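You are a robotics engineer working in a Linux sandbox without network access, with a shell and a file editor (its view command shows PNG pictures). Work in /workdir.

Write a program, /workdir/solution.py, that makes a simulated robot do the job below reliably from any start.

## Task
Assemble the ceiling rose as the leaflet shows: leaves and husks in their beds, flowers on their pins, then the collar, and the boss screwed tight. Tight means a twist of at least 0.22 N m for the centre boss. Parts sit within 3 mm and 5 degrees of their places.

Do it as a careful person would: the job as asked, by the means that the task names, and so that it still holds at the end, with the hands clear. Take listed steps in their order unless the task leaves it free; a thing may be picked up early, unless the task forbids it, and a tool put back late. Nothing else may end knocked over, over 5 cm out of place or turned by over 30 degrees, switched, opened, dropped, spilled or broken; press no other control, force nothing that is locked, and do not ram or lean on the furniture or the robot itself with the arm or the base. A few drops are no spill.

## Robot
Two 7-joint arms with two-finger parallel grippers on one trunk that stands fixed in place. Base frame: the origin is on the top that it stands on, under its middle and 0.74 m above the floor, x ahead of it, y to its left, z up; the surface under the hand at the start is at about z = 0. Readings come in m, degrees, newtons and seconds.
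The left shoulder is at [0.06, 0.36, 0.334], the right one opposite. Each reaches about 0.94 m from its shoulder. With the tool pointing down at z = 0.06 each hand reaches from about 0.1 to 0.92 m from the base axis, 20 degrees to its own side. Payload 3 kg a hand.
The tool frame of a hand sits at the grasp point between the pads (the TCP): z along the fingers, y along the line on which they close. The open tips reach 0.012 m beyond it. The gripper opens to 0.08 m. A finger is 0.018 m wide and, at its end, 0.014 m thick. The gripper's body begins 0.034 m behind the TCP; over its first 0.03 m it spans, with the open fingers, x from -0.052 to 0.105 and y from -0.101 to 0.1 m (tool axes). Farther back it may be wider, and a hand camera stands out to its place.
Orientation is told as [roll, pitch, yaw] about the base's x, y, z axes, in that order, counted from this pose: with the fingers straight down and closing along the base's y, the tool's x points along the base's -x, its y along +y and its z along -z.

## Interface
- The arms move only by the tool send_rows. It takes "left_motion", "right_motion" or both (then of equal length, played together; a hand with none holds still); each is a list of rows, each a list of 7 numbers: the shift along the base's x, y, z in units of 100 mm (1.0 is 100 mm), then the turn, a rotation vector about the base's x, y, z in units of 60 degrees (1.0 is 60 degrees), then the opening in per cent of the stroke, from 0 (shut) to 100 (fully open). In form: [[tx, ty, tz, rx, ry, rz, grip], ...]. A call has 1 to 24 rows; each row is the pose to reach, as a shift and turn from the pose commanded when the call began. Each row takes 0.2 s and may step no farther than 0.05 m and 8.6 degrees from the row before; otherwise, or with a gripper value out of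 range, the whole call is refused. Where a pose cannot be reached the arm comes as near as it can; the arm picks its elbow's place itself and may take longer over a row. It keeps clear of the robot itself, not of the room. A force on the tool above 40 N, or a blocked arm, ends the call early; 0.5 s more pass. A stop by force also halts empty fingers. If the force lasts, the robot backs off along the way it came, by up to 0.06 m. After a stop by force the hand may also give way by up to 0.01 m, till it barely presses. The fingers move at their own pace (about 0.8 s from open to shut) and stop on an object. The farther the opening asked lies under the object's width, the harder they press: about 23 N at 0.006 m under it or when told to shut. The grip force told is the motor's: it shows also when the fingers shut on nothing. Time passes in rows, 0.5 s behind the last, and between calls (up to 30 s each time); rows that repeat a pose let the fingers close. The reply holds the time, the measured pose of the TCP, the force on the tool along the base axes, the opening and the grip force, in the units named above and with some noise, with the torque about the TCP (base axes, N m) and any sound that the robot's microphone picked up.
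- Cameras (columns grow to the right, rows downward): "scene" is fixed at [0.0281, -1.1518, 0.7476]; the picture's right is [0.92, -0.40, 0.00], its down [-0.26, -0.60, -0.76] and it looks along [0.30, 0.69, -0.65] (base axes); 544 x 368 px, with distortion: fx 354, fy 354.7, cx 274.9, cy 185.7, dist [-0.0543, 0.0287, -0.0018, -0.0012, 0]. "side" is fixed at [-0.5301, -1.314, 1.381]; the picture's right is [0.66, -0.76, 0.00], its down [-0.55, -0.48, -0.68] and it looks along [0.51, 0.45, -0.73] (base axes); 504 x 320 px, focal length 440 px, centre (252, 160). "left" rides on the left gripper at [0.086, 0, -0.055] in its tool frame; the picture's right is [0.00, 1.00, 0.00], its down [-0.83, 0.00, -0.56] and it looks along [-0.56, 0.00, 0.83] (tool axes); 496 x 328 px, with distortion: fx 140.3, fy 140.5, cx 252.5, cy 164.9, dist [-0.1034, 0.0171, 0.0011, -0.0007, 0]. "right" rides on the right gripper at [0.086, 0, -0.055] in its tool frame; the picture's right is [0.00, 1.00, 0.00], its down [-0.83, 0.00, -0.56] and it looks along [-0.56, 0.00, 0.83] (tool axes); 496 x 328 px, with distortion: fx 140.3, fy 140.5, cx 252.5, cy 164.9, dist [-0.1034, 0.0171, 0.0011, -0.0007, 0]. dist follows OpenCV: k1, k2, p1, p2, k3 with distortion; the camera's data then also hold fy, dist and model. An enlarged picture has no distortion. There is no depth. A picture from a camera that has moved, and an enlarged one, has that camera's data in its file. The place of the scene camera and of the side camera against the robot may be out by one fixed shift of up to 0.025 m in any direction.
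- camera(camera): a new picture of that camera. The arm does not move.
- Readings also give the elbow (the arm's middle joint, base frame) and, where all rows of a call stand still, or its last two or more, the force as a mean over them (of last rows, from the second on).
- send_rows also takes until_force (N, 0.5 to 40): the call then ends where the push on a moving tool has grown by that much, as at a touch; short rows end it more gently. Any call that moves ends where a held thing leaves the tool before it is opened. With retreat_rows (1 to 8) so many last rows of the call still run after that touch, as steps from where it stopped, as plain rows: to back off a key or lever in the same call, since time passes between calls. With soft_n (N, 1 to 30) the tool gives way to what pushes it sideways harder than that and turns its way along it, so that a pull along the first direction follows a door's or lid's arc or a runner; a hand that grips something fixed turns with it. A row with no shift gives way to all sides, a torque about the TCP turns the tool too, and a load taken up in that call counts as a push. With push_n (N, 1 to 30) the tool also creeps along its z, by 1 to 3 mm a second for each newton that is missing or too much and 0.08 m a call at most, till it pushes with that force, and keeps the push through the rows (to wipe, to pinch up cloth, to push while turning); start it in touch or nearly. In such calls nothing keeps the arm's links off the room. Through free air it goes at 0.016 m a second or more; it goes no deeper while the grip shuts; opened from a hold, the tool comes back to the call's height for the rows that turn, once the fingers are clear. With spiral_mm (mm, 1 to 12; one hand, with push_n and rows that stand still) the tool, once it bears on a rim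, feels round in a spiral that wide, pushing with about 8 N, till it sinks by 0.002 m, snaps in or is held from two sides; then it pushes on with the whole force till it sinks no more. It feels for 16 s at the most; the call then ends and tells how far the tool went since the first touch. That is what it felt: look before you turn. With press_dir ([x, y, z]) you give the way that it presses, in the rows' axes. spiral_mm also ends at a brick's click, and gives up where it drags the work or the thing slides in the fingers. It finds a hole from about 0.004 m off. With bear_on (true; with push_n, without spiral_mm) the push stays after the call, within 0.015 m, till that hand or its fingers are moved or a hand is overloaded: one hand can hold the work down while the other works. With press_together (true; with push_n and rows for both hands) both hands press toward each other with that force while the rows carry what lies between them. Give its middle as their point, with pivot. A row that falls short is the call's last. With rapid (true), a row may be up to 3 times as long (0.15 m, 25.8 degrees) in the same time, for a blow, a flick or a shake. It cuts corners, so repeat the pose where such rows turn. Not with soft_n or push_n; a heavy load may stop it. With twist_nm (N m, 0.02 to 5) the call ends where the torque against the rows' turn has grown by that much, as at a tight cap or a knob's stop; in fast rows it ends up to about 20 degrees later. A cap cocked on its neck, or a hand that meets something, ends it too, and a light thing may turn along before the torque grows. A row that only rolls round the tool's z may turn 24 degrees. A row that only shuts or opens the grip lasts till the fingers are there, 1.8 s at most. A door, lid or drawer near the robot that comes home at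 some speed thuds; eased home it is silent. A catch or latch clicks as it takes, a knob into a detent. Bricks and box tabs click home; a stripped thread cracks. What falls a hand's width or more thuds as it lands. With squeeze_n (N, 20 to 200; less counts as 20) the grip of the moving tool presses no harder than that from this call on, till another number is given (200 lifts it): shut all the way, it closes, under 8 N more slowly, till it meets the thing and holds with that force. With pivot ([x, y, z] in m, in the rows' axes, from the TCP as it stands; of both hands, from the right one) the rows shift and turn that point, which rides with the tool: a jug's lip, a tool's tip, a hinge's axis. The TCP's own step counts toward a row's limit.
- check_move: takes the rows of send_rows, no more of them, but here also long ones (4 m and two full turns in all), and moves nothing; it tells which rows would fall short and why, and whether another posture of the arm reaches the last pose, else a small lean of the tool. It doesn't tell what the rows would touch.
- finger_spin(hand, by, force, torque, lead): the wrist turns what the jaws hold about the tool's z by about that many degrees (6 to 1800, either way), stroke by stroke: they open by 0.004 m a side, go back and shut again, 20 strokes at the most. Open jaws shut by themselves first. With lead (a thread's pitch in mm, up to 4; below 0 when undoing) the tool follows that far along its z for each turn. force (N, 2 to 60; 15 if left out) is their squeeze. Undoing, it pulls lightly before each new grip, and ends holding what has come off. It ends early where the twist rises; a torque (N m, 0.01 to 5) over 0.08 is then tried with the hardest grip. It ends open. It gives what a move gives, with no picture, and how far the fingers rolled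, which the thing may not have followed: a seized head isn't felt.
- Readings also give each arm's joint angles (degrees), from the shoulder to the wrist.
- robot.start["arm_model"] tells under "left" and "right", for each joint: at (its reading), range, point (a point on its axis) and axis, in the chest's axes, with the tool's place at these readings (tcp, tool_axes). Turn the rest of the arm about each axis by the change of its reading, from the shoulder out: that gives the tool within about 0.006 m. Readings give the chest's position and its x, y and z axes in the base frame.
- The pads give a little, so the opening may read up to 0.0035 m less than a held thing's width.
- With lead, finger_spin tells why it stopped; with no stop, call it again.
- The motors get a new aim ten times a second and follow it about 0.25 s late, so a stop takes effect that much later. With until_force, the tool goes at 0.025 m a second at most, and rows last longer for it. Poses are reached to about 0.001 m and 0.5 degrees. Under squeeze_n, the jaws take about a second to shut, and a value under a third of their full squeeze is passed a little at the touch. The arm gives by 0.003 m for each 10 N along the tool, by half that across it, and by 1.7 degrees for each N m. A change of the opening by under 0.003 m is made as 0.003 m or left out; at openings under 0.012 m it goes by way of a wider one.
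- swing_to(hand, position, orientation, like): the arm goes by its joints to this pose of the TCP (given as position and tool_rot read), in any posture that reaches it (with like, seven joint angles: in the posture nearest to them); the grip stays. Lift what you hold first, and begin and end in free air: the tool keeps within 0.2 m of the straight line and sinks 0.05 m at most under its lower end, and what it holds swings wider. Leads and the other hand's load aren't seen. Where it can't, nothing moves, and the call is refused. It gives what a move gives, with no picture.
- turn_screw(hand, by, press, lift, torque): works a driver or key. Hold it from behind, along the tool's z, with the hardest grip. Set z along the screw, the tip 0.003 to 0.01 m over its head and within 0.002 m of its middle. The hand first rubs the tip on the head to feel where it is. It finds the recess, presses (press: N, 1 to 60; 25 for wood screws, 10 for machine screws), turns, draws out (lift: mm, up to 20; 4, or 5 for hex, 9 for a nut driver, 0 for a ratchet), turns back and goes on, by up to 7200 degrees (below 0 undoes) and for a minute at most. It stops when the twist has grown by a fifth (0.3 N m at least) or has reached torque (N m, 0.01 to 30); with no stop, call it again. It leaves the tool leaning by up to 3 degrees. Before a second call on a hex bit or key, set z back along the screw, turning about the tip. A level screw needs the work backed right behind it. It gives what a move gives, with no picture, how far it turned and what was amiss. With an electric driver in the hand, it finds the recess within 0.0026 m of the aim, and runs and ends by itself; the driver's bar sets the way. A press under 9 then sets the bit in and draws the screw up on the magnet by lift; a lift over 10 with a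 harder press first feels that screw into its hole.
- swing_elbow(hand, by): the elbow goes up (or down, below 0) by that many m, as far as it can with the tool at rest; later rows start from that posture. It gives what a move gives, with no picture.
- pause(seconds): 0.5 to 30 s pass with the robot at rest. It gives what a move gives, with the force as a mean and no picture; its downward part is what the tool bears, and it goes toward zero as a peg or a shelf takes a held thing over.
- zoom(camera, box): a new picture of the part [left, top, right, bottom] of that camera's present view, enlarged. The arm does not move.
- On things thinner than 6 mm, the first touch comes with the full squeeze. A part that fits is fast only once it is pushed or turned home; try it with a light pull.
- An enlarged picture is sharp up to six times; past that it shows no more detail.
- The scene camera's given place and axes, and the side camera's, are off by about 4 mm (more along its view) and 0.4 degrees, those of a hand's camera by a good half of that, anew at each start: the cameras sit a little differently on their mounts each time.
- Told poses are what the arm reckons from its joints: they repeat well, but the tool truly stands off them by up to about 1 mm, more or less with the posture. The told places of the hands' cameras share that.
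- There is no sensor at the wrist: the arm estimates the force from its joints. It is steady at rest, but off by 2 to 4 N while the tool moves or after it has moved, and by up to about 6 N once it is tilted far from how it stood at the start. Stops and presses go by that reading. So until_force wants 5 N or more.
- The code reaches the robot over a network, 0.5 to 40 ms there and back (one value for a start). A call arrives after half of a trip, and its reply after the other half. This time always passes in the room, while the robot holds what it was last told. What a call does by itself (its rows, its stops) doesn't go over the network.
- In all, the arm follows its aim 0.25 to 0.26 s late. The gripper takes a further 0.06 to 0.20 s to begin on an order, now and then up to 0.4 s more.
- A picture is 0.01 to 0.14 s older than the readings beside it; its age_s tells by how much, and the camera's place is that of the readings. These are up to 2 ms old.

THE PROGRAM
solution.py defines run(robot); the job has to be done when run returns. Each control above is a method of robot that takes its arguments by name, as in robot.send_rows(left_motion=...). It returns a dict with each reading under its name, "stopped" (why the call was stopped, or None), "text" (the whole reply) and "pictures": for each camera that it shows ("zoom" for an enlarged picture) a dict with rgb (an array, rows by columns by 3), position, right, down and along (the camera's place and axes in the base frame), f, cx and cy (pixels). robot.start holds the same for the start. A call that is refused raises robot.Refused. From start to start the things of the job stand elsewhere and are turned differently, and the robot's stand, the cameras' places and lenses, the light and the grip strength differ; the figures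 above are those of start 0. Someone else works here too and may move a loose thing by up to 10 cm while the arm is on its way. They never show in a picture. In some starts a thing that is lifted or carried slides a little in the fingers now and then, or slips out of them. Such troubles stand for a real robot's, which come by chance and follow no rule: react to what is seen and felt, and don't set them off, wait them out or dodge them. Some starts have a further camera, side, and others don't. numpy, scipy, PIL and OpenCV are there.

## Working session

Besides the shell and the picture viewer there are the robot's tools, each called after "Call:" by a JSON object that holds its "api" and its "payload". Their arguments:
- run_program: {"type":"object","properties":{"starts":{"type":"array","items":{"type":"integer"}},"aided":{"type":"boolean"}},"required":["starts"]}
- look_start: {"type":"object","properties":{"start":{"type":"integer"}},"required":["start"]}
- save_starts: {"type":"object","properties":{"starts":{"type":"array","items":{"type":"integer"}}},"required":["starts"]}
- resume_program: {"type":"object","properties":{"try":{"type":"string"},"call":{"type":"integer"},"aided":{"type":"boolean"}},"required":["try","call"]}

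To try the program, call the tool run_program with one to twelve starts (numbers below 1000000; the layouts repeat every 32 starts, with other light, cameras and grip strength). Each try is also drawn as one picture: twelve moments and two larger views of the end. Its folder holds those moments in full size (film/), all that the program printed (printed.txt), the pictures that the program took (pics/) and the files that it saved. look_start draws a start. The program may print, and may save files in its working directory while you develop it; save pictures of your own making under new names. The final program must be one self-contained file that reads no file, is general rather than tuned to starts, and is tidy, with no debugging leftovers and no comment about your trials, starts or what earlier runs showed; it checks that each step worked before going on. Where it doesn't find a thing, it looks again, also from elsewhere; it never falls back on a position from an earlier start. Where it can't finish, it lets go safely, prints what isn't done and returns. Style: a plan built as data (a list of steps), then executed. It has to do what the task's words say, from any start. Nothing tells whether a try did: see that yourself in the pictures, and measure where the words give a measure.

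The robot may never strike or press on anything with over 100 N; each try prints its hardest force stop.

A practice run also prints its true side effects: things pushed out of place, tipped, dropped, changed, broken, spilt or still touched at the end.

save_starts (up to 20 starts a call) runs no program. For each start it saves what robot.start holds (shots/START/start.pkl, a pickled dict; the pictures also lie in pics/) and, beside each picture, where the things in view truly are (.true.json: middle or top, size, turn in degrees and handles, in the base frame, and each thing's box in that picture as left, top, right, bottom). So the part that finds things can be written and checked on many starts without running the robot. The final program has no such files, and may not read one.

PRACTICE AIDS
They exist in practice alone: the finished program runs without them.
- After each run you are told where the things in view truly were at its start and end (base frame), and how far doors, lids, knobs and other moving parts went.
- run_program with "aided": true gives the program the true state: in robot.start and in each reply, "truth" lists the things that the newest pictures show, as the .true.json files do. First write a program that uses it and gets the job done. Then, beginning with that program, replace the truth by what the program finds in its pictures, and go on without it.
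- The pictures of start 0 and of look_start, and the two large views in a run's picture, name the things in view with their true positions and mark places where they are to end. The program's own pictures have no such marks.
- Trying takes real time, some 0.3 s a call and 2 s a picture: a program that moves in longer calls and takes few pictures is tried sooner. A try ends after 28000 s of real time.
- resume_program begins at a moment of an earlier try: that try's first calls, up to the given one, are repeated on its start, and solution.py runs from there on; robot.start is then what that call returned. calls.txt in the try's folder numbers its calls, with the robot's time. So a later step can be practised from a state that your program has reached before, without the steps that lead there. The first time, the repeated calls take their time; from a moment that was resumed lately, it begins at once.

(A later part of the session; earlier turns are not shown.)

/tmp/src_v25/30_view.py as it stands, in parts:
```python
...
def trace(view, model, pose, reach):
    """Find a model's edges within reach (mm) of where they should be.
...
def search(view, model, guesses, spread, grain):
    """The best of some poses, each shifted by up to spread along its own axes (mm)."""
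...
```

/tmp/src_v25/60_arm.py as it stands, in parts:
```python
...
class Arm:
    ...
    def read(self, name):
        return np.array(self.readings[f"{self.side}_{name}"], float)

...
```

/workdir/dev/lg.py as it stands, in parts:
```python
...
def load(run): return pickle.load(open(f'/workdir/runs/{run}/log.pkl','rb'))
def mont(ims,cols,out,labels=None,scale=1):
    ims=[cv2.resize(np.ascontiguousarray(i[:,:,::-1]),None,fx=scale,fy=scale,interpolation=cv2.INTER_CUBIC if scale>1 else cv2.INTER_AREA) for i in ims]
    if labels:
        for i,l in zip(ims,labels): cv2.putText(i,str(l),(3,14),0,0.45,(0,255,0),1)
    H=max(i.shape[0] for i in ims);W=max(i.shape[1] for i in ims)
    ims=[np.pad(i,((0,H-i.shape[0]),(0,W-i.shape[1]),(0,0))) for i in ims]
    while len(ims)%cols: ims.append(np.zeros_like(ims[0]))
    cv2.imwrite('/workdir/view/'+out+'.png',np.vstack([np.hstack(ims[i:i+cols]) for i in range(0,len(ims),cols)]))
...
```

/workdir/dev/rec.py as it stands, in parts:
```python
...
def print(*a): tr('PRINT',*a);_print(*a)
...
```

Call:
{"api": "run_program", "payload": {"starts": [212,217], "aided": true}}

```text
start 212: the program ran to its end; ended at 1126 s after 628 calls; force stops 1, the hardest at 40 N; side effects: none; picture: runs/037_start212/film.png
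truly, at the start (base frame, m): rose backplate middle [0.342, 0.185, 0.041], turned -91.0 degrees; long plaster leaf middle [0.388, 0.638, 0.01], turned -155.0 degrees; small plaster husk middle [0.573, -0.228, 0.011], turned 39.0 degrees; plaster flower middle [0.406, -0.027, 0.008], turned -64.0 degrees; long plaster leaf middle [0.342, 0.521, 0.01], turned 79.0 degrees; small plaster husk middle [0.334, -0.043, 0.011], turned -16.0 degrees; plaster flower middle [0.461, -0.322, 0.008], turned 123.0 degrees; long plaster leaf middle [0.217, 0.567, 0.01], turned -138.0 degrees; small plaster husk middle [0.28, -0.021, 0.011], turned 58.0 degrees; plaster flower middle [0.082, 0.109, 0.008], turned -58.0 degrees; long plaster leaf middle [0.553, 0.545, 0.01], turned -146.0 degrees; small plaster husk middle [0.131, -0.064, 0.011], turned -176.0 degrees; plaster flower middle [0.36, -0.343, 0.008], turned -60.0 degrees; long plaster leaf middle [0.453, 0.461, 0.01], turned -77.0 degrees; small plaster husk middle [0.472, -0.09, 0.011], turned 109.0 degrees; plaster flower middle [0.575, -0.129, 0.008], turned -115.0 degrees
truly, at the end (base frame, m): rose backplate middle [0.342, 0.186, 0.041], turned -91.0 degrees; long plaster leaf middle [0.411, 0.142, 0.032], turned -31.0 degrees; small plaster husk middle [0.38, 0.116, 0.033], turned -62.0 degrees; plaster flower middle [0.406, 0.29, 0.03], turned 28.0 degrees; long plaster leaf middle [0.272, 0.227, 0.032], turned 149.0 degrees; small plaster husk middle [0.304, 0.256, 0.033], turned 119.0 degrees; plaster flower middle [0.401, 0.078, 0.03], turned 28.0 degrees; long plaster leaf middle [0.27, 0.146, 0.032], turned -151.0 degrees; small plaster husk middle [0.383, 0.252, 0.033], turned 59.0 degrees; plaster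 flower middle [0.282, 0.294, 0.03], turned -151.0 degrees; long plaster leaf middle [0.34, 0.104, 0.032], turned -91.0 degrees; small plaster husk middle [0.263, 0.187, 0.033], turned 178.0 degrees; plaster flower middle [0.465, 0.182, 0.03], turned 148.0 degrees; long plaster leaf middle [0.414, 0.226, 0.032], turned 29.0 degrees; small plaster husk middle [0.301, 0.118, 0.033], turned -122.0 degrees; plaster flower middle [0.279, 0.081, 0.03], turned -91.0 degrees
fit leaf 6: a leaf has slipped out of the fingers
The rose is assembled.

start 217: the program ran to its end; ended at 1451 s after 754 calls; force stops 0; side effects: none; picture: runs/037_start217/film.png
truly, at the start (base frame, m): rose backplate middle [0.327, 0.076, 0.041], turned -95.0 degrees; long plaster leaf middle [0.247, 0.286, 0.01], turned 6.0 degrees; small plaster husk middle [0.099, -0.036, 0.011], turned -169.0 degrees; plaster flower middle [0.42, -0.135, 0.008], turned 41.0 degrees; long plaster leaf middle [0.241, 0.382, 0.01], turned 127.0 degrees; small plaster husk middle [0.342, -0.367, 0.011], turned 18.0 degrees; plaster flower middle [0.266, -0.188, 0.008], turned 16.0 degrees; long plaster leaf middle [0.265, 0.518, 0.01], turned 168.0 degrees; small plaster husk middle [0.41, -0.343, 0.011], turned 9.0 degrees; plaster flower middle [0.351, -0.254, 0.008], turned -173.0 degrees; long plaster leaf middle [0.415, 0.288, 0.01], turned 9.0 degrees; small plaster husk middle [0.432, -0.272, 0.011], turned 47.0 degrees; plaster flower middle [0.433, -0.204, 0.008], turned -13.0 degrees; long plaster leaf middle [0.436, 0.356, 0.01], turned -3.0 degrees; small plaster husk middle [0.13, -0.168, 0.011], turned 130.0 degrees; plaster flower middle [0.336, -0.165, 0.008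], turned 102.0 degrees
truly, at the end (base frame, m): rose backplate middle [0.327, 0.076, 0.041], turned -95.0 degrees; long plaster leaf middle [0.334, 0.159, 0.032], turned 85.0 degrees; small plaster husk middle [0.405, 0.07, 0.033], turned -5.0 degrees; plaster flower middle [0.397, 0.177, 0.03], turned -155.0 degrees; long plaster leaf middle [0.394, 0.029, 0.032], turned -35.0 degrees; small plaster husk middle [0.361, 0.006, 0.033], turned -65.0 degrees; plaster flower middle [0.204, 0.086, 0.03], turned 25.0 degrees; long plaster leaf middle [0.253, 0.04, 0.032], turned -155.0 degrees; small plaster husk middle [0.283, 0.011, 0.033], turned -125.0 degrees; plaster flower middle [0.257, -0.026, 0.03], turned -94.0 degrees; long plaster leaf middle [0.4, 0.112, 0.032], turned 25.0 degrees; small plaster husk middle [0.247, 0.083, 0.033], turned 176.0 degrees; plaster flower middle [0.379, -0.036, 0.03], turned -155.0 degrees; long plaster leaf middle [0.26, 0.123, 0.032], turned 145.0 degrees; small plaster husk middle [0.294, 0.148, 0.033], turned 115.0 degrees; plaster flower middle [0.274, 0.188, 0.03], turned -155.0 degrees
fit leaf 5: a leaf has slipped out of the fingers
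fit leaf 6: a leaf has escaped the fingers
fit leaf 6: a leaf has escaped the fingers
fit leaf 6: a leaf has escaped the fingers
fit husk 6: the left arm finds no free way
The rose is assembled.
```

```bash
cd /workdir; cp /tmp/solution_v25.py solution.py; grep -n -i -B8 -A6 "above\|40 N\|overload\|force on" runs/037_start212/trace.txt | cut -c1-260 | head -60; echo; grep -n "finger_spin" runs/037_start212/trace.txt | cut -c1-300
```

```text
7-126s #70 REFUSED swing_to it found no way there; nothing moved [ 10. -55.   0. 100.   0. 110. -45.]
8-150s #90 survey [6, 6, 6, 1, 1]
9-150s #90 == leaf left [452.3 461.5] -> [414.5 224.4  21.5] pitch 0   cost 6.5
10-155s #93  part p24 [ 0.1  0.  -0. ]
11-164s #98  lower True [-0.2 -0.6 -0.5] F [-1.8 -2.8  1.1]
12-165s #99  shut 36.7 41.1
13-174s #103  plate p25 [-0.   0.8 -0.   0.1]
14-174s #104  load p26 True [ 1.2 -0.5 -0.2 -0.  -0.1  0.6] gap 36.7
15:179s #108 send_rows stopped in row 12 (left hand): the force on the tool changed by as much as was asked; the comma []
16-182s #108  lower False [0.1 0.5 1. ] F [0.2 0.3 1.8]
17-182s #109  load p27 True [ 0.1 -0.2 -0.2  0.   0.3  0.1] gap 36.7
18-187s #113  plate p28 [ 0.3  0.4 -0.  -0. ]
19-187s #113  SEATED leaf p28 [-0.3  0.6  0.  -0.  -0.   0.4] 
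20-187s #113 == leaf left [217.1 413.5] -> [344.1 268.3  21.5] pitch 42   cost 10.3
21-192s #116  part p29 [ 0.1  1.  -0.4]
--
28-221s #136  plate p33 [ 0.1 -0.1  0.   0. ]
29-221s #136  SEATED leaf p33 [ 0.   0.1 -0.  -0.   0.   0.3] 
30-221s #136 == leaf left [340.9 521.8] -> [272.3 227.9  21.5] pitch 20   cost 11.1
31-226s #139  part p34 [ 1.3 -1.2 -0.3]
32-235s #144  lower True [-0.2 -0.4 -0.1] F [0.4 0.  2.4]
33-236s #145  shut 36.5 41.0
34-243s #149  plate p35 [ 0.3  1.3 -0.   0. ]
35-243s #150  load p36 True [-0.3  1.1 -0.1  0.1  0.5 -0.4] gap 36.5
36:247s #154 send_rows stopped in row 12 (left hand): the force on the tool changed by as much as was asked; the comma []
37-250s #154  lower False [ 0.  -0.7  1.1] F [-0.7  0.3  2.5]
38-250s #155  load p37 True [ 1.5  0.4  0.7 -0.  -1.2  0.1] gap 36.5
39-255s #159  plate p38 [ 0.1 -0.1  0.   0. ]
40-255s #159  SEATED leaf p38 [-0.8  0.6  0.  -0.   0.  -0.3] 
41-255s #159 == leaf left [215.9 567.7] -> [270.2 147.1  21.5] pitch 20   cost 8.6
42-259s #162  part p39 [ 0.   0.  -0.1]
--
76-403s #254  plate p58 [ 0.  -0.2 -0.   0. ]
77-403s #254  SEATED leaf p58 [-0.6  0.1  0.  -0.  -0.  -0. ] 
78-403s #254 == husk left [278.7 -20.5] -> [383.2 253.7  21.5] pitch 0   cost 6.0
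79-408s #257  part p59 [ 1.4 -0.9  0.4]
80-416s #262  lower True [ 0.2 -0.1  0.5] F [0.6 0.7 1.5]
81-418s #263  shut 17.7 41.2
82-423s #267  plate p60 [ 0.  -0.2 -0.   0. ]
83-423s #268  load p61 True [-0.  -0.2 -0.1  0.1  0.2  0.2] gap 17.7
84:428s #272 send_rows stopped in row 12 (left hand): the force on the tool changed by as much as was asked; the comma []
85-431s #272  lower False [ 0.1 -0.2  0.7] F [1.5 0.5 1.5]
86-431s #273  load p62 True [-1.2 -0.2  0.1 -0.   0.8 -0.3] gap 17.7
87-436s #277  plate p63 [ 0.1  0.1 -0.  -0. ]
88-436s #277  SEATED husk p63 [-0.5 -0.1  0.   0.  -0.  -0.2] 
89-436s #277 == husk right [333.6 -41.3] -> [304.4 255.4  21.5] pitch 10   cost 7.2
90-436s #278 REFUSED swing_to it found no way there; nothing moved [ 10. -55.   0. 100.   0. 110. -45.]
--
108-507s #327  plate p73 [-0.2  0.   0.  -0. ]
109-507s #327  SEATED husk p73 [-0.3  0.8 -0.   0.  -0.   0.2] 
110-507s #327 == husk right [471.  -89.5] -> [300.3 117.9  21.5] pitch 10   cost 6.5
111-510s #330  part p74 [ 0.3 -0.4 -0.2]
112-519s #335  lower True [-0.5  0.3 -0.1] F [0.9 0.9 0.6]
113-520s #336  shut 17.7 40.9
114-526s #340  plate p75 [ 0.4 -0.6 -0.   0. ]
115-526s #341  load p76 True [0.3 0.4 0.5 0.  0.1 0.1] gap 17.7
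116:531s #345 send_rows stopped in row 11 (right hand): the force on the tool changed by as much as was asked; the comm []
117-533s #345  lower False [ 0.6 -0.2  2.4] F [-1.9  0.1  2.1]
118-533s #346  load p77 True [-0.4 -0.4 -0.3  0.1  0.1 -0.8] gap 17.7
119-538s #350  plate p78 [-0.1 -0.  -0.  -0. ]

247:927s #607 finger_spin None ['fingers rolled: 540.0', 'strokes: 4']
248:960s #609 finger_spin None ['fingers rolled: 540.0', 'strokes: 4']
249:1002s #611 finger_spin None ['fingers rolled: 540.0', 'strokes: 4']
250:1045s #613 finger_spin None ['fingers rolled: 540.0', 'strokes: 4']
251:1087s #615 finger_spin the twist at the wrist rose to the torque asked for ['fingers rolled: 11.0', 'strokes: 2', 'stopped: the twist at the wrist rose to the torque asked for']
```

```bash
cd /workdir; awk '/== leaf/{c++} c>=6' runs/037_start217/trace.txt | cut -c1-200 | head -90
```

```text
325s #210 == leaf left [496.7 456.3] -> [320.3  -5.3  21.5] pitch 10   cost 5.4
325s #211 swing_to None ['head pan, tilt: [4.1, 64.2]']
344s #212 send_rows None ['head pan, tilt: [4.1, 64.2]']
345s #213  part p49 [ 0.6  0.  -0.3]
345s #214 send_rows None ['head pan, tilt: [4.1, 64.2]']
346s #216 send_rows None ['head pan, tilt: [4.1, 64.2]']
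348s #217 send_rows None ['head pan, tilt: [4.1, 64.2]']
350s #218 send_rows None ['head pan, tilt: [4.1, 64.2]']
353s #218  lower True [-0.4  0.2 -0.2] F [0.1 1.3 0.4]
353s #219 send_rows None ['head pan, tilt: [4.1, 64.2]']
354s #219  shut 36.4 35.2
354s #220 send_rows None ['head pan, tilt: [4.1, 64.2]']
356s #221 swing_to None ['head pan, tilt: [4.1, 64.2]']
359s #222 swing_to None ['head pan, tilt: [4.1, 64.2]']
361s #223 send_rows None ['head pan, tilt: [4.1, 64.2]']
362s #224  plate p50 [ 0.2 -0.8  0.  -0. ]
362s #225  load p51 True [ 1.2  0.5  1.8  0.  -4.1 -0.2] gap 36.4
362s #227 send_rows None ['head pan, tilt: [4.1, 64.2]']
364s #228 send_rows None ['head pan, tilt: [4.1, 64.2]']
366s #229 send_rows None ['head pan, tilt: [4.1, 64.2]']
369s #229  lower True [ 0.7 -0.3  0.7] F [0.4 1.2 2.7]
369s #230  load p52 True [ 0.2 -0.2  0.4  0.   0.4 -0.1] gap 36.4
369s #231 send_rows None ['head pan, tilt: [4.1, 64.2]']
370s #232 send_rows None ['head pan, tilt: [4.1, 64.2]']
372s #233 send_rows None ['head pan, tilt: [4.1, 64.2]']
374s #234  plate p53 [ 0.1  0.4  0.  -0. ]
374s #234  SEATED leaf p53 [ 0.4  0.5 -0.  -0.   0.   0.1] 
374s #234 == leaf left [242.2 380.8] -> [400.  316.2   0. ] pitch 42   cost 9.7
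374s #235 swing_to None ['head pan, tilt: [4.1, 64.2]']
378s #236 send_rows None ['head pan, tilt: [4.1, 64.2]']
379s #237  part p54 [ 2.2 -0.7 -0.3]
379s #238 send_rows None ['head pan, tilt: [4.1, 64.2]']
380s #240 send_rows None ['head pan, tilt: [4.1, 64.2]']
383s #241 send_rows None ['head pan, tilt: [4.1, 64.2]']
385s #242 send_rows None ['head pan, tilt: [4.1, 64.2]']
388s #242  lower True [ 0.1 -0.1  0. ] F [ 0.5  1.1 -0.8]
388s #243 send_rows None ['head pan, tilt: [4.1, 64.2]']
390s #243  shut 28.6 35.4
390s #244 send_rows None ['head pan, tilt: [4.1, 64.2]']
391s #245 send_rows None ['head pan, tilt: [4.1, 64.2]']
394s #245 PRINT fit leaf 6: a leaf has escaped the fingers
394s #246 swing_to None ['head pan, tilt: [4.1, 64.2]']
396s #247 send_rows None ['head pan, tilt: [4.1, 64.2]']
397s #249 swing_to None ['head pan, tilt: [4.1, 64.2]']
399s #250 send_rows None ['head pan, tilt: [4.1, 64.2]']
399s #252 swing_to None ['head pan, tilt: [4.1, 64.2]']
404s #253 send_rows None ['head pan, tilt: [4.1, 64.2]']
405s #255 swing_to None ['head pan, tilt: [4.1, 64.2]']
408s #256 send_rows None ['head pan, tilt: [4.1, 64.2]']
408s #257  STRAY p58 3 leaf [229.2 397.9  20. ] -> [229.3 399.1   9.5] tilt 0 merit 0.78
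408s #257 == leaf right [229.4 397.7] -> [400.  316.2   0. ] pitch 42   cost 16.2
408s #258 swing_to None ['head pan, tilt: [4.1, 64.2]']
428s #259 swing_to None ['head pan, tilt: [4.1, 64.2]']
432s #260 send_rows None ['head pan, tilt: [4.1, 64.2]']
433s #261  part p59 [ 1.1 -1.8  0.2]
433s #262 send_rows None ['head pan, tilt: [4.1, 64.2]']
434s #264 send_rows None ['head pan, tilt: [4.1, 64.2]']
436s #265 send_rows None ['head pan, tilt: [4.1, 64.2]']
438s #266 send_rows None ['head pan, tilt: [4.1, 64.2]']
441s #266  lower True [ 0.2 -0.2  0.7] F [ 0.3 -1.7 -1.3]
441s #267 send_rows None ['head pan, tilt: [4.1, 64.2]']
443s #267  shut 0.0 27.2
443s #268 send_rows None ['head pan, tilt: [4.1, 64.2]']
444s #269 send_rows None ['head pan, tilt: [4.1, 64.2]']
447s #269 PRINT fit leaf 6: a leaf has escaped the fingers
447s #270 swing_to None ['head pan, tilt: [4.1, 64.2]']
451s #271 swing_to None ['head pan, tilt: [4.1, 64.2]']
453s #272 send_rows None ['head pan, tilt: [4.1, 64.2]']
454s #274 swing_to None ['head pan, tilt: [4.1, 64.2]']
456s #275 send_rows None ['head pan, tilt: [4.1, 64.2]']
457s #277 swing_to None ['head pan, tilt: [4.1, 64.2]']
459s #278 send_rows None ['head pan, tilt: [4.1, 64.2]']
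460s #280 swing_to None ['head pan, tilt: [4.1, 64.2]']
462s #281 send_rows None ['head pan, tilt: [4.1, 64.2]']
463s #282  STRAY p63 3 leaf [162.2 482.9  20. ] -> [160.  484.3   9.5] tilt 0 merit 0.83
463s #282 == leaf left [160.4 482.8] -> [400.  476.2   0. ] pitch 52  ROUGH cost 28.6
463s #283 swing_to None ['head pan, tilt: [4.1, 64.2]']
495s #284 send_rows None ['head pan, tilt: [4.1, 64.2]']
496s #285  part p64 [ 2.1 -0.1  0.1]
496s #286 send_rows None ['head pan, tilt: [4.1, 64.2]']
497s #288 send_rows None ['head pan, tilt: [4.1, 64.2]']
499s #289 send_rows None ['head pan, tilt: [4.1, 64.2]']
501s #290 send_rows None ['head pan, tilt: [4.1, 64.2]']
504s #290  lower True [-0.6  0.1 -0.4] F [1.3 0.5 0.4]
504s #291 send_rows None ['head pan, tilt: [4.1, 64.2]']
506s #291  shut 41.7 33.7
506s #292 send_rows None ['head pan, tilt: [4.1, 64.2]']
507s #293 send_rows None ['head pan, tilt: [4.1, 64.2]']
510s #293 PRINT fit leaf 6: a leaf has escaped the fingers
510s #294 swing_to None ['head pan, tilt: [4.1, 64.2]']
```

```bash
cd /workdir; grep -n "stopped\|blocked" runs/037_start212/trace.txt | grep -v "as much as was asked" | cut -c1-300; sed -n 55,72p runs/037_start212/trace.txt | cut -c1-200; sed -n 236,262p runs/037_start212/trace.txt | cut -c1-220
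```

```text
65:342s #217 send_rows stopped in row 7 (left hand): the held thing left the tool; the commanded pose is now the measu []
238:900s #587 send_rows stopped in row 10 (left hand): the force on the tool passed its limit at 40 N (the readings are []
251:1087s #615 finger_spin the twist at the wrist rose to the torque asked for ['fingers rolled: 11.0', 'strokes: 2', 'stopped: the twist at the wrist rose to the torque asked for']
315s #197  plate p45 [ 0.  0. -0. -0.]
315s #198  load p46 True [ 0.8 -0.   1.5  0.  -1.3 -0.2] gap 36.2
322s #202  lower True [0.4 0.2 0.1] F [ 0.4 -2.   1. ]
322s #203  load p47 True [ 0.3 -0.  -0.1  0.1  0.2  0. ] gap 36.2
327s #207  plate p48 [ 0.1  0.2 -0.  -0. ]
327s #207  SEATED leaf p48 [-0.3 -0.1 -0.  -0.   0.  -0.1] 
327s #207 == leaf left [387.5 638.2] -> [412.  143.5  21.5] pitch 0   cost 6.1
332s #210  part p49 [ 0.2 -0.9  0.1]
341s #215  lower True [-0.3  0.  -0.2] F [-1.7  2.6  1.5]
342s #216  shut 36.7 41.2
342s #217 send_rows stopped in row 7 (left hand): the held thing left the tool; the commanded pose is now the measu []
344s #218 PRINT fit leaf 6: a leaf has slipped out of the fingers
360s #231  STRAY p53 3 leaf [375.9 637.1  20. ] -> [376.7 637.3   9.5] tilt 0 merit 0.78
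360s #231 == leaf left [376.  636.2] -> [412.  143.5  21.5] pitch 0   cost 6.2
374s #234  part p54 [-0.4 -0.7  0. ]
382s #239  lower True [-0.4  0.   0.3] F [-0.8  0.9  1.1]
383s #240  shut 36.7 41.2
391s #244  plate p55 [ 0.1  0.1 -0.   0. ]
896s #582  plate p126 [ 0.1  0.1 -0.   0. ]
896s #583  load p127 True [ 0.4 -0.1  1.   0.  -0.8  1.5] gap 36.0
900s #587 send_rows stopped in row 10 (left hand): the force on the tool passed its limit at 40 N (the readings are []
903s #587  lower False [-0.1  0.1 -0.2] F [0.1 1.9 1.8]
903s #588  load p128 True [-0.2 -0.3 -0.2  0.1 -0.7  0.3] gap 36.0
908s #592  plate p129 [-0.3  0.5  0.   0. ]
908s #592  SEATED boss p129 [ 0.1 -0.1  0.   0.   0.  -8.3] 
908s #593 REFUSED swing_to it found no way there; nothing moved [ 10. -55.   0. 100.   0. 110. -45.]
908s #594 REFUSED swing_to it found no way there; nothing moved [ 10.  -44.5  -0.   88.   -0.  111.5 -45. ]
918s #599  plate p130 [-0.3 -0.2  0.  -0. ]
927s #606  lower True [0.4 0.5 0. ] F [-0.5 -0.7  0. ]
927s #607 finger_spin None ['fingers rolled: 540.0', 'strokes: 4']
960s #609 finger_spin None ['fingers rolled: 540.0', 'strokes: 4']
1002s #611 finger_spin None ['fingers rolled: 540.0', 'strokes: 4']
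1045s #613 finger_spin None ['fingers rolled: 540.0', 'strokes: 4']
1087s #615 finger_spin the twist at the wrist rose to the torque asked for ['fingers rolled: 11.0', 'strokes: 2', 'stopped: the twist at the wrist rose to the torque asked for']
1114s #619  plate p131 [-0. -0.  0. -0.]
1120s #623  plate p132 [ 0.   1.1  0.  -0. ]
1120s #623  SEATED husk p132 [-0.9  0.1 -0.   0.   0.   1.1] 
1120s #623  SEATED husk p132 [ 0.2 -1.  -0.   0.   0.   0.8] 
1120s #623  SEATED husk p132 [-1.2  0.6 -0.  -0.   0.  -0. ] 
1120s #623  SEATED husk p132 [-0.8  0.6 -0.   0.  -0.   0.1] 
1120s #623  SEATED husk p132 [-0.6  0.2 -0.  -0.   0.   0.7] 
1120s #623  SEATED husk p132 [-1.   0.3 -0.   0.   0.   0.7] 
1120s #623  SEATED flower p132 [-0.8 -0.1  0.  -0.   0.   0.6] 
1120s #623  SEATED flower p132 [ 0.1  0.3 -0.  -0.   0.   1.5] 
1120s #623  SEATED flower p132 [ 0.3  0.3 -0.  -0.  -0.   0.1] 
```

```bash
cd /workdir; grep -v "None \['head pan, tilt: \[4.1, 64.2\]'\]" runs/037_start217/trace.txt | awk '$1+0>=505 && $1+0<680' | cut -c1-200; cd dev; python - <<'E'
import pickle,numpy as np
from lg import mont
L=pickle.load(open('/workdir/runs/037_start217/log.pkl','rb'))
idx=[54,56,57,59,61,64]
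mont([L[i]['pic']['rgb'] for i in idx],3,'a',[f"{i} {L[i]['tag'][:30]}" for i in idx])
for i in idx:
    print(i,L[i]['side'],(L[i]['tool'][:3,3]*1000).round(), L[i]['tool'][:3,2].round(2),L[i]['tool'][:3,1].round(2))
    for t in L[i]['truth'] or []:
        if 'leaf' in t.get('name','') and t['middle'][2]<0.025: print('    ',t['middle'],t.get('turn_deg',t.get('turn')))
E
```

```text
506s #291  shut 41.7 33.7
510s #293 PRINT fit leaf 6: a leaf has escaped the fingers
522s #305  STRAY p68 3 leaf [169.2 481.8  20. ] -> [168.7 482.5   9.5] tilt 0 merit 0.83
522s #305 == leaf left [168.5 481.8] -> [320.  436.2   0. ] pitch 52   cost 25.7
554s #308  part p69 [ 0.3 -1.1  0.2]
563s #313  lower True [ 0.3 -0.9 -0.2] F [ 0.1 -1.5 -1.1]
564s #314  shut 17.1 34.7
568s #316  load p70 True [  5.2   1.2   5.1   0.3 -10.6  -0.1] gap 17.5
568s #316  aside [428.4 363.5  38.8] tool tilt 50 part tilt 13 cost 3.2
579s #322  lower True [-0.1 -0.2  0.3] F [ 0.  -0.5  1.1]
594s #334  STRAY p73 3 leaf [400.  316.    9.5] -> [402.8 318.1   9.5] tilt 0 merit 0.74
594s #334 == leaf right [402.8 318.1] -> [394.9  29.6  21.5] pitch 0   cost 5.0
613s #338  part p74 [ 0.4  0.3 -0.1]
621s #343  lower True [ 0.3 -0.3  0.1] F [ 1.4  0.7 -1. ]
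623s #344  shut 36.8 34.9
630s #348  plate p75 [ 0.4 -0.7 -0.   0.1]
630s #349  load p76 True [ 0.   0.6  0.5  0.   0.1 -0.6] gap 36.8
637s #353  lower True [ 0.1 -0.6  0.2] F [-0.3  0.2  0.9]
637s #354  load p77 True [ 0.1  0.   0.1  0.  -0.1 -0.1] gap 36.8
642s #358  plate p78 [ 0.  0. -0.  0.]
642s #358  SEATED leaf p78 [ 0.5 -0.3 -0.   0.  -0.  -0.2] 
642s #358 == husk right [ 588.5 -141.2] -> [372.8 140.9  21.5] pitch 42   cost 12.1
649s #362  part p79 [1.6 2.8 1.2]
657s #367  lower True [-0.1  0.1  0. ] F [2.3 1.  0.1]
659s #368  shut 37.1 35.4
667s #373  plate p80 [ 0.4  1.1  0.  -0. ]
667s #374  load p81 True [-0.   0.2  0.5  0.4  0.1 -0.4] gap 37.1
674s #378  lower True [ 0.  -0.2  0.4] F [ 0.7 -1.8  1.3]
674s #379  load p82 True [-0.4  0.3 -0.1 -0.1 -0.   0. ] gap 37.1
54 left [297. 351. 123.] [-0.4   0.54 -0.74] [0.8 0.6 0. ]Traceback (most recent call last):
  File "<stdin>", line 9, in <module>
KeyError: 'middle'
```

View /workdir/view/a.png

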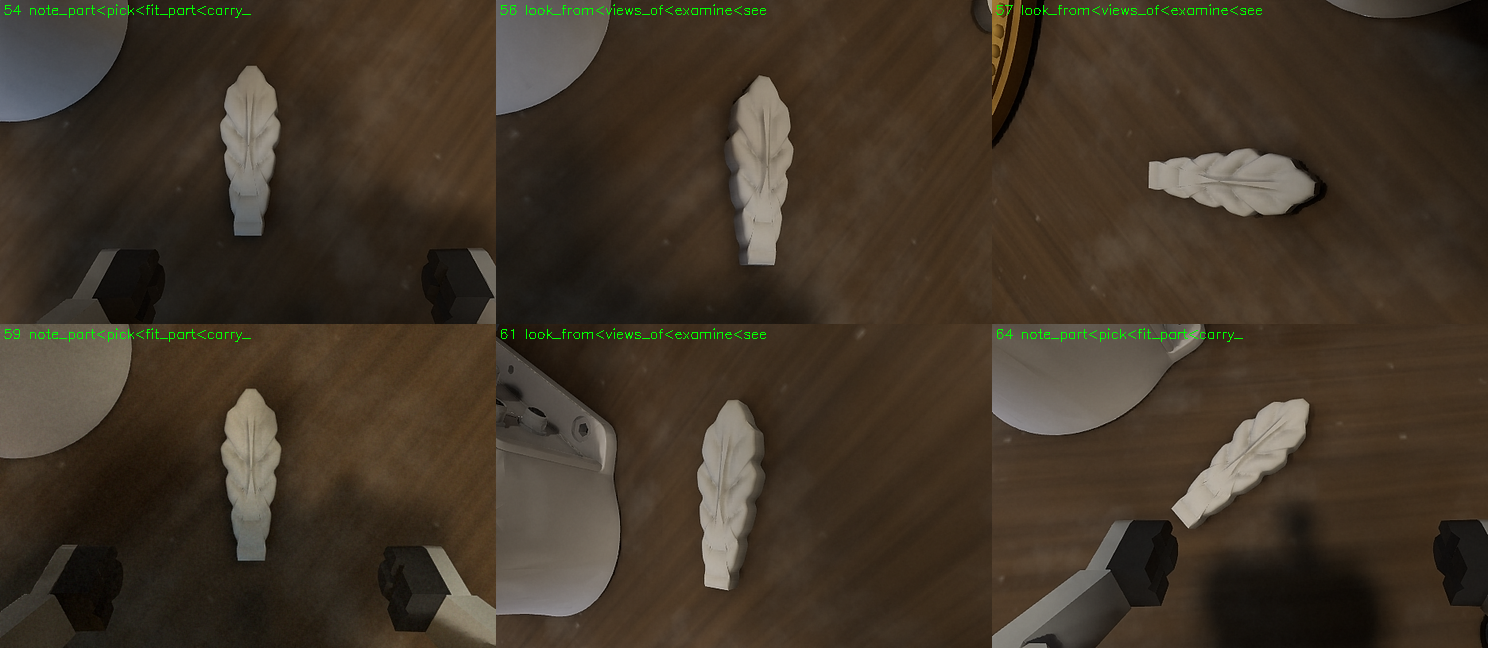

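```bash
cd /workdir/dev; cat > leafstat.py <<'E'
import glob,re,pickle,os,numpy as np,sys
rows=[]
for f in sorted(glob.glob('/workdir/runs/0[1-9]*/trace.txt')):
    T=open(f).read().split('\n'); cur=None
    for i,l in enumerate(T):
        m=re.search(r'== leaf (\w+) \[(.*?)\].* pitch (-?\d+) (.*)cost',l)
        if m: cur=dict(run=f.split('/')[-2],side=m[1],pos=m[2],pitch=int(m[3]),tag=m[4].strip(),gap=None,load=None,p=None); rows.append(cur); continue
        if '== ' in l: cur=None
        if cur is None: continue
        m=re.search(r' part p(\d+)',l)
        if m and cur['p'] is None: cur['p']=int(m[1])
        m=re.search(r' shut ([\d.]+) ([\d.]+)',l)
        if m and cur['gap'] is None: cur['gap']=round(float(m[1]),1);cur['F']=m[2]
        m=re.search(r' load p\d+ \w+ (\[.*?\])',l)
        if m and cur['load'] is None: cur['load']=m[1]
from collections import Counter
print(Counter((r['pitch'],r['gap'] is not None and 35<r['gap']<38.5) for r in rows if not r['tag'] and r['gap'] is not None))
cache={}
for r in rows:
    if abs(r['pitch'])>=30 and not r['tag'] and r['gap'] is not None:
        d=''
        try:
            if r['run'] not in cache: cache={r['run']:pickle.load(open(f"/workdir/runs/{r['run']}/log.pkl",'rb'))}
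            e=cache[r['run']][r['p']]; pos=np.array([float(x) for x in r['pos'].split()])/1000
            P=min([p for n,p in e['loose'] if n=='leaf'],key=lambda p:np.linalg.norm(p[:2,3]-pos))
            d='from stem' if e['tool'][:3,2]@P[:3,0]>0 else 'from tip'
        except Exception as ex: d='?'
        print(r['run'],r['side'],r['pitch'],d,r['gap'],r['F'],r['load'])
E
python leafstat.py; grep -l "passed its limit" /workdir/runs/*/trace.txt; grep -l "head pan" /workdir/runs/*/trace.txt | wc -l; ls /workdir/runs/*/trace.txt | wc -l
```

```text
Counter({(0, True): 160, (10, True): 106, (30, True): 101, (20, True): 56, (52, True): 22, (42, True): 15, (-10, True): 6, (-20, True): 6, (42, False): 2, (52, False): 1})
015_start7 right 30 from tip 36.2 43.4 [-0.4  0.6  1.   0.2 -0.4 -0.3]
017_start40 left 30 from tip 36.4 38.7 [-1.3  0.2  0.6  0.2 -0.3 -0.3]
017_start44 left 42 from tip 36.7 25.0 [ 0.2 -0.8  2.4 -0.3 -1.8  0.3]
017_start44 left 30 from stem 36.5 24.7 [-0.3  0.2  0.5  0.2  0.1 -0.3]
017_start44 left 42 from tip 36.7 24.9 [-0.1  1.5  1.4 -0.2 -0.   0.1]
017_start48 right 30 from stem 36.6 28.9 [-0.  -0.2  0.7  0.3 -0.4 -0.6]
017_start57 left 42 from stem 36.7 41.7 [-0.3  2.3  0.2 -0.7 -0.3  0.7]
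017_start61 right 30 from tip 36.5 38.8 [-0.4  0.1  0.8  0.1 -0.1 -0.2]
018_start20 left 42 from tip 36.5 40.2 [-0.6 -0.5  0.3  0.   0.1  0. ]
021_start10 right 30 from stem 36.6 23.9 [-0.4 -0.4 -0.   0.2  0.4 -0.3]
021_start10 right 30 from stem 36.8 24.2 [-0.3 -0.5  0.   0.1 -0.2 -0. ]
021_start10 right 30 from stem 36.7 24.1 [-0.3 -0.6 -0.   0.4  0.2 -0.6]
021_start10 right 30 from stem 36.7 24.1 [-0.   0.1  0.2  0.1  0.  -0.2]
021_start10 right 30 from stem 36.6 24.3 None
021_start10 right 30 from stem 36.6 23.7 [-0.4 -0.1 -0.1  0.2  0.  -0.3]
021_start10 right 30 from stem 36.8 24.1 [-0.3 -0.3 -0.5  0.3 -0.  -0.4]
021_start10 right 30 from stem 36.6 23.9 [ 0.3 -0.2  0.3  0.3  0.3 -0.4]
021_start10 right 30 from stem 36.8 23.6 [ 0.1 -0.   0.4  0.2  0.2 -0.2]
021_start10 right 30 from stem 36.6 24.2 [-0.2 -0.1 -0.1  0.3  0.2 -0.4]
021_start10 right 30 from stem 36.7 24.0 [-1.1 -0.2  0.3  0.1  2.8 -0. ]
021_start10 right 30 from stem 36.7 23.9 [-0.4 -0.3  0.4  0.2  0.2 -0.3]
021_start10 right 30 from stem 36.7 24.0 [-0.2  0.6  0.2 -0.   0.1  0.1]
021_start10 right 30 from stem 36.6 23.8 [ 0.   0.2  0.3  0.2  0.1 -0.2]
021_start10 right 30 from stem 36.7 24.0 [-0.2 -0.1  0.1  0.2 -0.  -0.2]
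021_start10 right 30 from stem 36.7 23.8 [ 0.  -0.2 -0.1  0.  -0.   0.1]
021_start10 right 30 from stem 36.7 23.7 [ 0.   0.8  0.1 -0.1 -0.   0.1]
021_start10 right 30 from stem 36.7 24.3 [-1.1  0.3  0.6  0.5  3.5 -0.8]
021_start10 right 30 from stem 36.6 24.5 [-0.2 -0.4  0.8  0.1  1.3 -0.1]
021_start10 right 30 from stem 36.6 23.5 [-0.1  0.4  0.3 -0.   0.1  0. ]
021_start10 right 30 from stem 36.8 24.0 [-0.2 -0.1  0.3  0.2  0.  -0.3]
021_start10 right 30 from stem 36.6 24.1 [ 0.8  0.4  0.5  0.2 -0.  -0.3]
021_start10 right 30 from stem 36.8 24.1 [-0.2 -0.1  0.3  0.2  0.  -0.3]
021_start10 right 30 from stem 36.7 24.1 [-0.5 -0.5  0.1  0.3  0.2 -0.4]
021_start10 right 30 from stem 36.6 23.7 [-0.1 -0.1  0.1  0.2  0.2 -0.3]
021_start10 right 30 from stem 36.6 24.1 [-0.1 -0.6 -0.1  0.4  0.1 -0.6]
021_start10 right 30 from stem 36.8 23.9 [ 0.   0.1 -0.1  0.2  0.1 -0.2]
021_start10 right 30 from stem 36.6 24.1 [ 0.  -0.1  0.2  0.   0.2  0.1]
021_start10 right 30 from stem 36.7 24.1 [ 0.3 -0.2 -0.1  0.2 -0.  -0.3]
021_start10 right 30 from stem 36.6 23.3 [-0.6 -0.6 -0.   0.4  0.2 -0.5]
021_start10 right 30 from stem 36.8 24.0 [-0.3  0.   0.1  0.2 -0.  -0.3]
021_start10 right 30 from stem 36.6 24.1 [-0.2 -0.4  0.3  0.1  0.2 -0.2]
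021_start10 right 30 from stem 36.7 24.3 [ 0.1 -0.2  0.2  0.2  0.1 -0.3]
021_start10 right 30 from stem 36.8 23.7 None
021_start11 right 30 from stem 36.8 31.9 [-0.   0.3  0.3  0.1  0.2 -0.3]
021_start11 right 30 from stem 36.5 31.7 [-1.4 -0.3  1.4 -0.2  3.8  0.4]
021_start11 right 52 from tip 36.8 32.5 [-0.3 -0.   0.4 -0.2 -0.   0.1]
021_start11 right 52 from tip 36.8 31.7 [-0.1  0.   0.6 -0.1 -0.3  0.1]
021_start11 right 52 from tip 36.8 31.6 [ 0.   0.   0.9 -0.  -0.5  0. ]
021_start11 right 52 from tip 36.8 32.4 [-0.2  0.1  0.7 -0.  -0.6  0. ]
021_start11 right 52 from tip 36.8 31.9 [-0.4  0.5 -0.2  0.1 -0.2 -0.1]
021_start11 right 52 from tip 36.5 32.2 [-0.2  0.9  0.5  0.1 -0.2 -0.2]
021_start11 right 52 from tip 36.5 32.2 [-0.3  0.6  0.3  0.1 -0.3 -0.1]
021_start11 right 52 from tip 36.8 32.0 [ 0.1  0.2  0.7  0.1 -0.6 -0.1]
021_start11 right 52 from tip 36.8 32.3 [-1.4  0.6  1.1  0.3 -1.1 -0.3]
021_start11 right 30 from stem 36.5 31.9 [-0.4  0.1  0.3 -0.   0.   0. ]
021_start11 right 30 from stem 36.5 32.1 [-0.3 -0.   0.5 -0.2 -0.1  0.2]
021_start11 right 30 from stem 36.5 31.9 [-0.4  0.   0.2 -0.1 -0.2  0.2]
021_start11 right 30 from stem 36.5 32.2 [-0.5  0.3  0.6 -0.1  0.1  0.1]
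021_start11 right 30 from stem 36.5 32.1 [-0.5  0.5 -0.1 -0.2 -0.   0.3]
021_start11 right 30 from stem 36.5 32.1 [-0.3  0.5  0.4 -0.2 -0.3  0.2]
021_start11 right 30 from stem 36.5 32.0 [-0.4  0.1  0.3 -0.1 -0.2  0.2]
021_start11 right 30 from stem 36.5 31.9 [-1.1  0.2  1.3  0.1  3.3 -0.3]
021_start11 right 30 from stem 36.8 32.3 [-0.4  0.6  0.6 -0.1  0.   0.2]
021_start11 right 30 from stem 36.5 32.4 [-0.2  0.3  0.6 -0.1  0.   0.1]
021_start11 right 30 from stem 36.5 31.8 [-0.6 -0.3  0.3  0.1 -0.2 -0.2]
021_start11 right 30 from stem 36.5 32.2 [-0.3  0.1  0.7  0.1  0.2 -0.2]
021_start11 right 30 from stem 36.5 32.2 None
021_start11 right 30 from stem 36.8 32.3 [-0.2  0.2  0.  -0.1 -0.   0.1]
021_start11 right 30 from stem 36.5 32.1 [-0.6  0.   0.2 -0.  -0.   0. ]
021_start11 right 30 from stem 36.5 32.1 [-0.1  0.6  0.6 -0.1  0.2  0.1]
021_start11 right 30 from stem 36.5 31.8 [-0.3  0.3  0.4 -0.2 -0.1  0.3]
021_start11 right 30 from stem 36.5 32.4 [-0.3  0.9  0.5 -0.3  0.1  0.4]
021_start11 right 30 from stem 36.5 32.2 [-0.4 -0.2  0.4 -0.1 -0.1  0.1]
021_start11 right 30 from stem 36.5 31.9 [-0.5  0.1  0.4 -0.1  0.   0.1]
021_start11 right 30 from stem 36.5 32.0 [ 0.5 -0.1  0.7 -0.1 -0.3  0.1]
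021_start11 right 30 from stem 36.5 32.1 [ 0.1  0.2  0.7 -0.  -0.   0. ]
021_start11 right 30 from stem 36.5 32.1 [-0.3  0.3  0.7 -0.1  0.2  0.1]
021_start11 right 30 from stem 36.5 32.1 [-0.4  0.7  0.4 -0.3  0.1  0.4]
021_start11 right 30 from stem 36.5 31.6 [-0.5  0.3  0.6  0.   0.  -0. ]
021_start11 right 52 from tip 36.8 31.9 [-0.2  0.1  1.1  0.1 -0.2 -0.1]
021_start11 right 52 from tip 36.8 32.4 [-0.4  0.7  0.7  0.2 -0.4 -0.1]
021_start11 right 52 from tip 36.8 31.8 [-0.4 -0.1  0.5  0.  -0.   0. ]
021_start11 right 52 from tip 36.8 32.0 [-0.2 -0.6  0.5 -0.3  0.1  0.2]
021_start11 right 52 from tip 36.8 31.8 [-0.4  0.4  0.5  0.1 -0.2 -0.1]
021_start14 right 30 from stem 36.7 22.1 [-0.4  0.7  0.7 -0.3 -0.5  0.4]
021_start18 right 30 from stem 36.2 44.0 [-0.4  0.3  0.8  0.1  0.3 -0.2]
021_start18 right 30 from tip 36.2 43.9 [ 0.   0.1  1.   0.1 -0.  -0.1]
021_start2 left 52 from tip 36.6 36.3 [-0.1  0.   0.3  0.  -0.2  0. ]
021_start2 left 30 from stem 36.6 35.7 [-0.4 -0.1  0.5 -0.3 -0.3  0.5]
021_start5 left 52 from tip 36.6 37.2 [-0.5  1.3  1.4  2.  -0.8 -1.7]
021_start9 right 30 from stem 36.7 22.2 [-0.3  0.   0.4  0.1 -0.4 -0.3]
022_start10 right 30 from stem 36.7 23.6 None
022_start10 right 30 from stem 36.7 23.7 None
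022_start10 right 30 from stem 36.8 23.4 [-0.6 -0.4  0.2  0.2 -0.1 -0.3]
022_start10 right 30 from stem 36.7 23.9 [-1.8  0.4  0.2  0.4  2.7 -0.9]
022_start11 right 30 from stem 36.5 32.2 [-0.3  1.1  0.8 -0.3  0.1  0.3]
022_start11 right 30 from stem 36.5 32.0 [-0.6  0.4  0.6 -0.1  0.   0.1]
022_start23 left 42 from tip 36.6 31.8 [-0.8 -0.8  0.4 -0.2  0.1  0.2]
022_start24 left 30 from tip 37.0 19.7 [-2.7 -1.2 -0.1  0.2  0.1 -0.2]
022_start25 left 42 from stem 36.7 23.5 [-0.4  1.4  0.9 -0.2 -0.1  0.1]
022_start28 right 42 from tip 36.8 32.4 [-0.9  0.4  0.6  0.7 -2.6 -0.8]
022_start32 right 30 from stem 36.5 36.2 [-0.5  0.5  0.1 -0.2  0.1  0.2]
022_start33 right 30 from stem 36.3 40.8 [-0.8 -0.3  1.1  0.1 -0.2 -0.1]
022_start35 left 42 from tip 36.3 44.8 [ 0.3  1.7  3.6 -1.9 -2.8  2.1]
022_start35 left 52 from stem 36.3 44.4 [ 0.2 -0.8  1.3  0.9 -0.3 -0.7]
025_start10 right 30 from stem 36.6 24.1 [-1.   0.2  0.4  0.3  1.8 -0.6]
025_start10 right 30 from stem 36.8 23.8 [-1.7  0.2  0.3  0.4  2.9 -0.7]
025_start10 right 30 from stem 36.6 24.2 [-2.8 -0.1  1.9  0.5  5.5 -0.9]
025_start101 left 30 from tip 36.6 23.1 [-0.5  0.7  1.3  0.  -0.  -0.2]
025_start101 left 30 from tip 36.8 23.1 [-0.  -0.4  1.5  0.2 -0.1 -0.4]
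025_start101 left 52 from tip 36.8 22.4 [-0.4  0.3  1.5  0.4  0.  -0.4]
025_start102 left 42 from stem 36.6 34.2 [ 0.1  0.7  0.7 -0.3  0.4  0.2]
025_start103 right 30 from tip 36.4 42.0 [-0.8  0.   1.1  0.2  0.1 -0.4]
025_start105 right 30 from stem 36.4 38.6 [ 0.3  0.6  0.8  0.2  0.3 -0.3]
025_start107 right 30 from stem 36.4 33.0 [-0.3  0.4  0.9 -0.4  0.   0.7]
025_start107 right 30 from stem 36.4 32.4 [-0.9  0.3  0.4 -0.1  0.2  0. ]
025_start12 left 42 from tip 36.5 32.8 [-0.1 -0.1  1.1 -0.2 -0.   0.2]
025_start12 left 30 from stem 36.5 32.8 [-0.4 -0.2 -0.1 -0.3 -0.7  0.6]
025_start12 left 30 from tip 36.5 32.7 [-0.6  0.8  1.1 -0.1 -0.2  0.2]
025_start24 left 30 from tip 36.8 19.9 [-2.1 -0.7  0.  -0.1  0.1  0.2]
025_start32 right 30 from stem 36.5 36.0 [-0.2  0.6  0.5  0.3  0.1 -0.5]
025_start35 left 42 from tip 36.3 44.3 [ 1.1  1.2  2.   0.1 -0.2 -0.1]
025_start35 left 52 from stem 36.3 44.5 [-0.4 -0.8  0.3  0.1 -0.6 -0. ]
027_start104 left 30 from tip 36.3 38.6 [ 0.5 -0.4  2.1  0.  -0.1 -0. ]
027_start111 left 30 from stem 36.8 20.7 [-1.1 -0.1  0.4 -0.2  0.6  0.3]
027_start111 left 30 from stem 36.8 21.0 [-0.1 -0.3  0.9  0.   0.1  0. ]
027_start111 left 42 from tip 36.8 20.6 [-1.6  0.7  0.3 -0.2 -0.2  0.2]
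027_start112 right 30 from stem 36.7 22.7 [-0.9  0.2  1.1 -0.1 -0.6  0.1]
027_start114 right 30 from stem 36.7 31.4 [-1.4  0.2  1.5  0.3  3.6 -0.6]
027_start117 left 42 from tip 36.7 36.0 [-0.4 -0.5  0.9  0.3 -0.1 -0.3]
027_start119 left 30 from tip 36.6 32.9 [-1.3  0.6  1.1 -0.1  0.1  0.2]
027_start124 right 42 from tip 36.6 36.2 [-1.2  0.   0.2 -0.   0.3 -0. ]
027_start125 right 30 from tip 36.4 32.6 [-0.2  0.3  1.3 -0.4  0.1  0.7]
027_start127 left 52 from stem 36.4 42.9 [-0.7 -0.8  0.4  0.2 -0.4 -0.1]
027_start24 left 30 from tip 36.8 20.2 [-2.3 -0.3  0.5  0.5 -0.  -0.8]
027_start99 left 52 from stem 36.5 31.0 [-0.5 -1.1  0.9  0.5 -0.4 -0.4]
027_start99 left 52 from tip 36.5 31.7 [-0.3 -0.3  0.8 -0.2 -0.   0.2]
037_start212 left 42 from tip 36.5 41.2 [-1.7  0.4  0.3  0.3 -0.2 -0.4]
037_start217 left 42 from stem 28.6 35.4 None
037_start217 right 42 from stem 0.0 27.2 None
037_start217 left 52 from stem 17.1 34.7 [  5.2   1.2   5.1   0.3 -10.6  -0.1]
/workdir/runs/009_start27/trace.txt
/workdir/runs/013_start29/trace.txt
/workdir/runs/025_start103/trace.txt
/workdir/runs/037_start212/trace.txt
3
90
```

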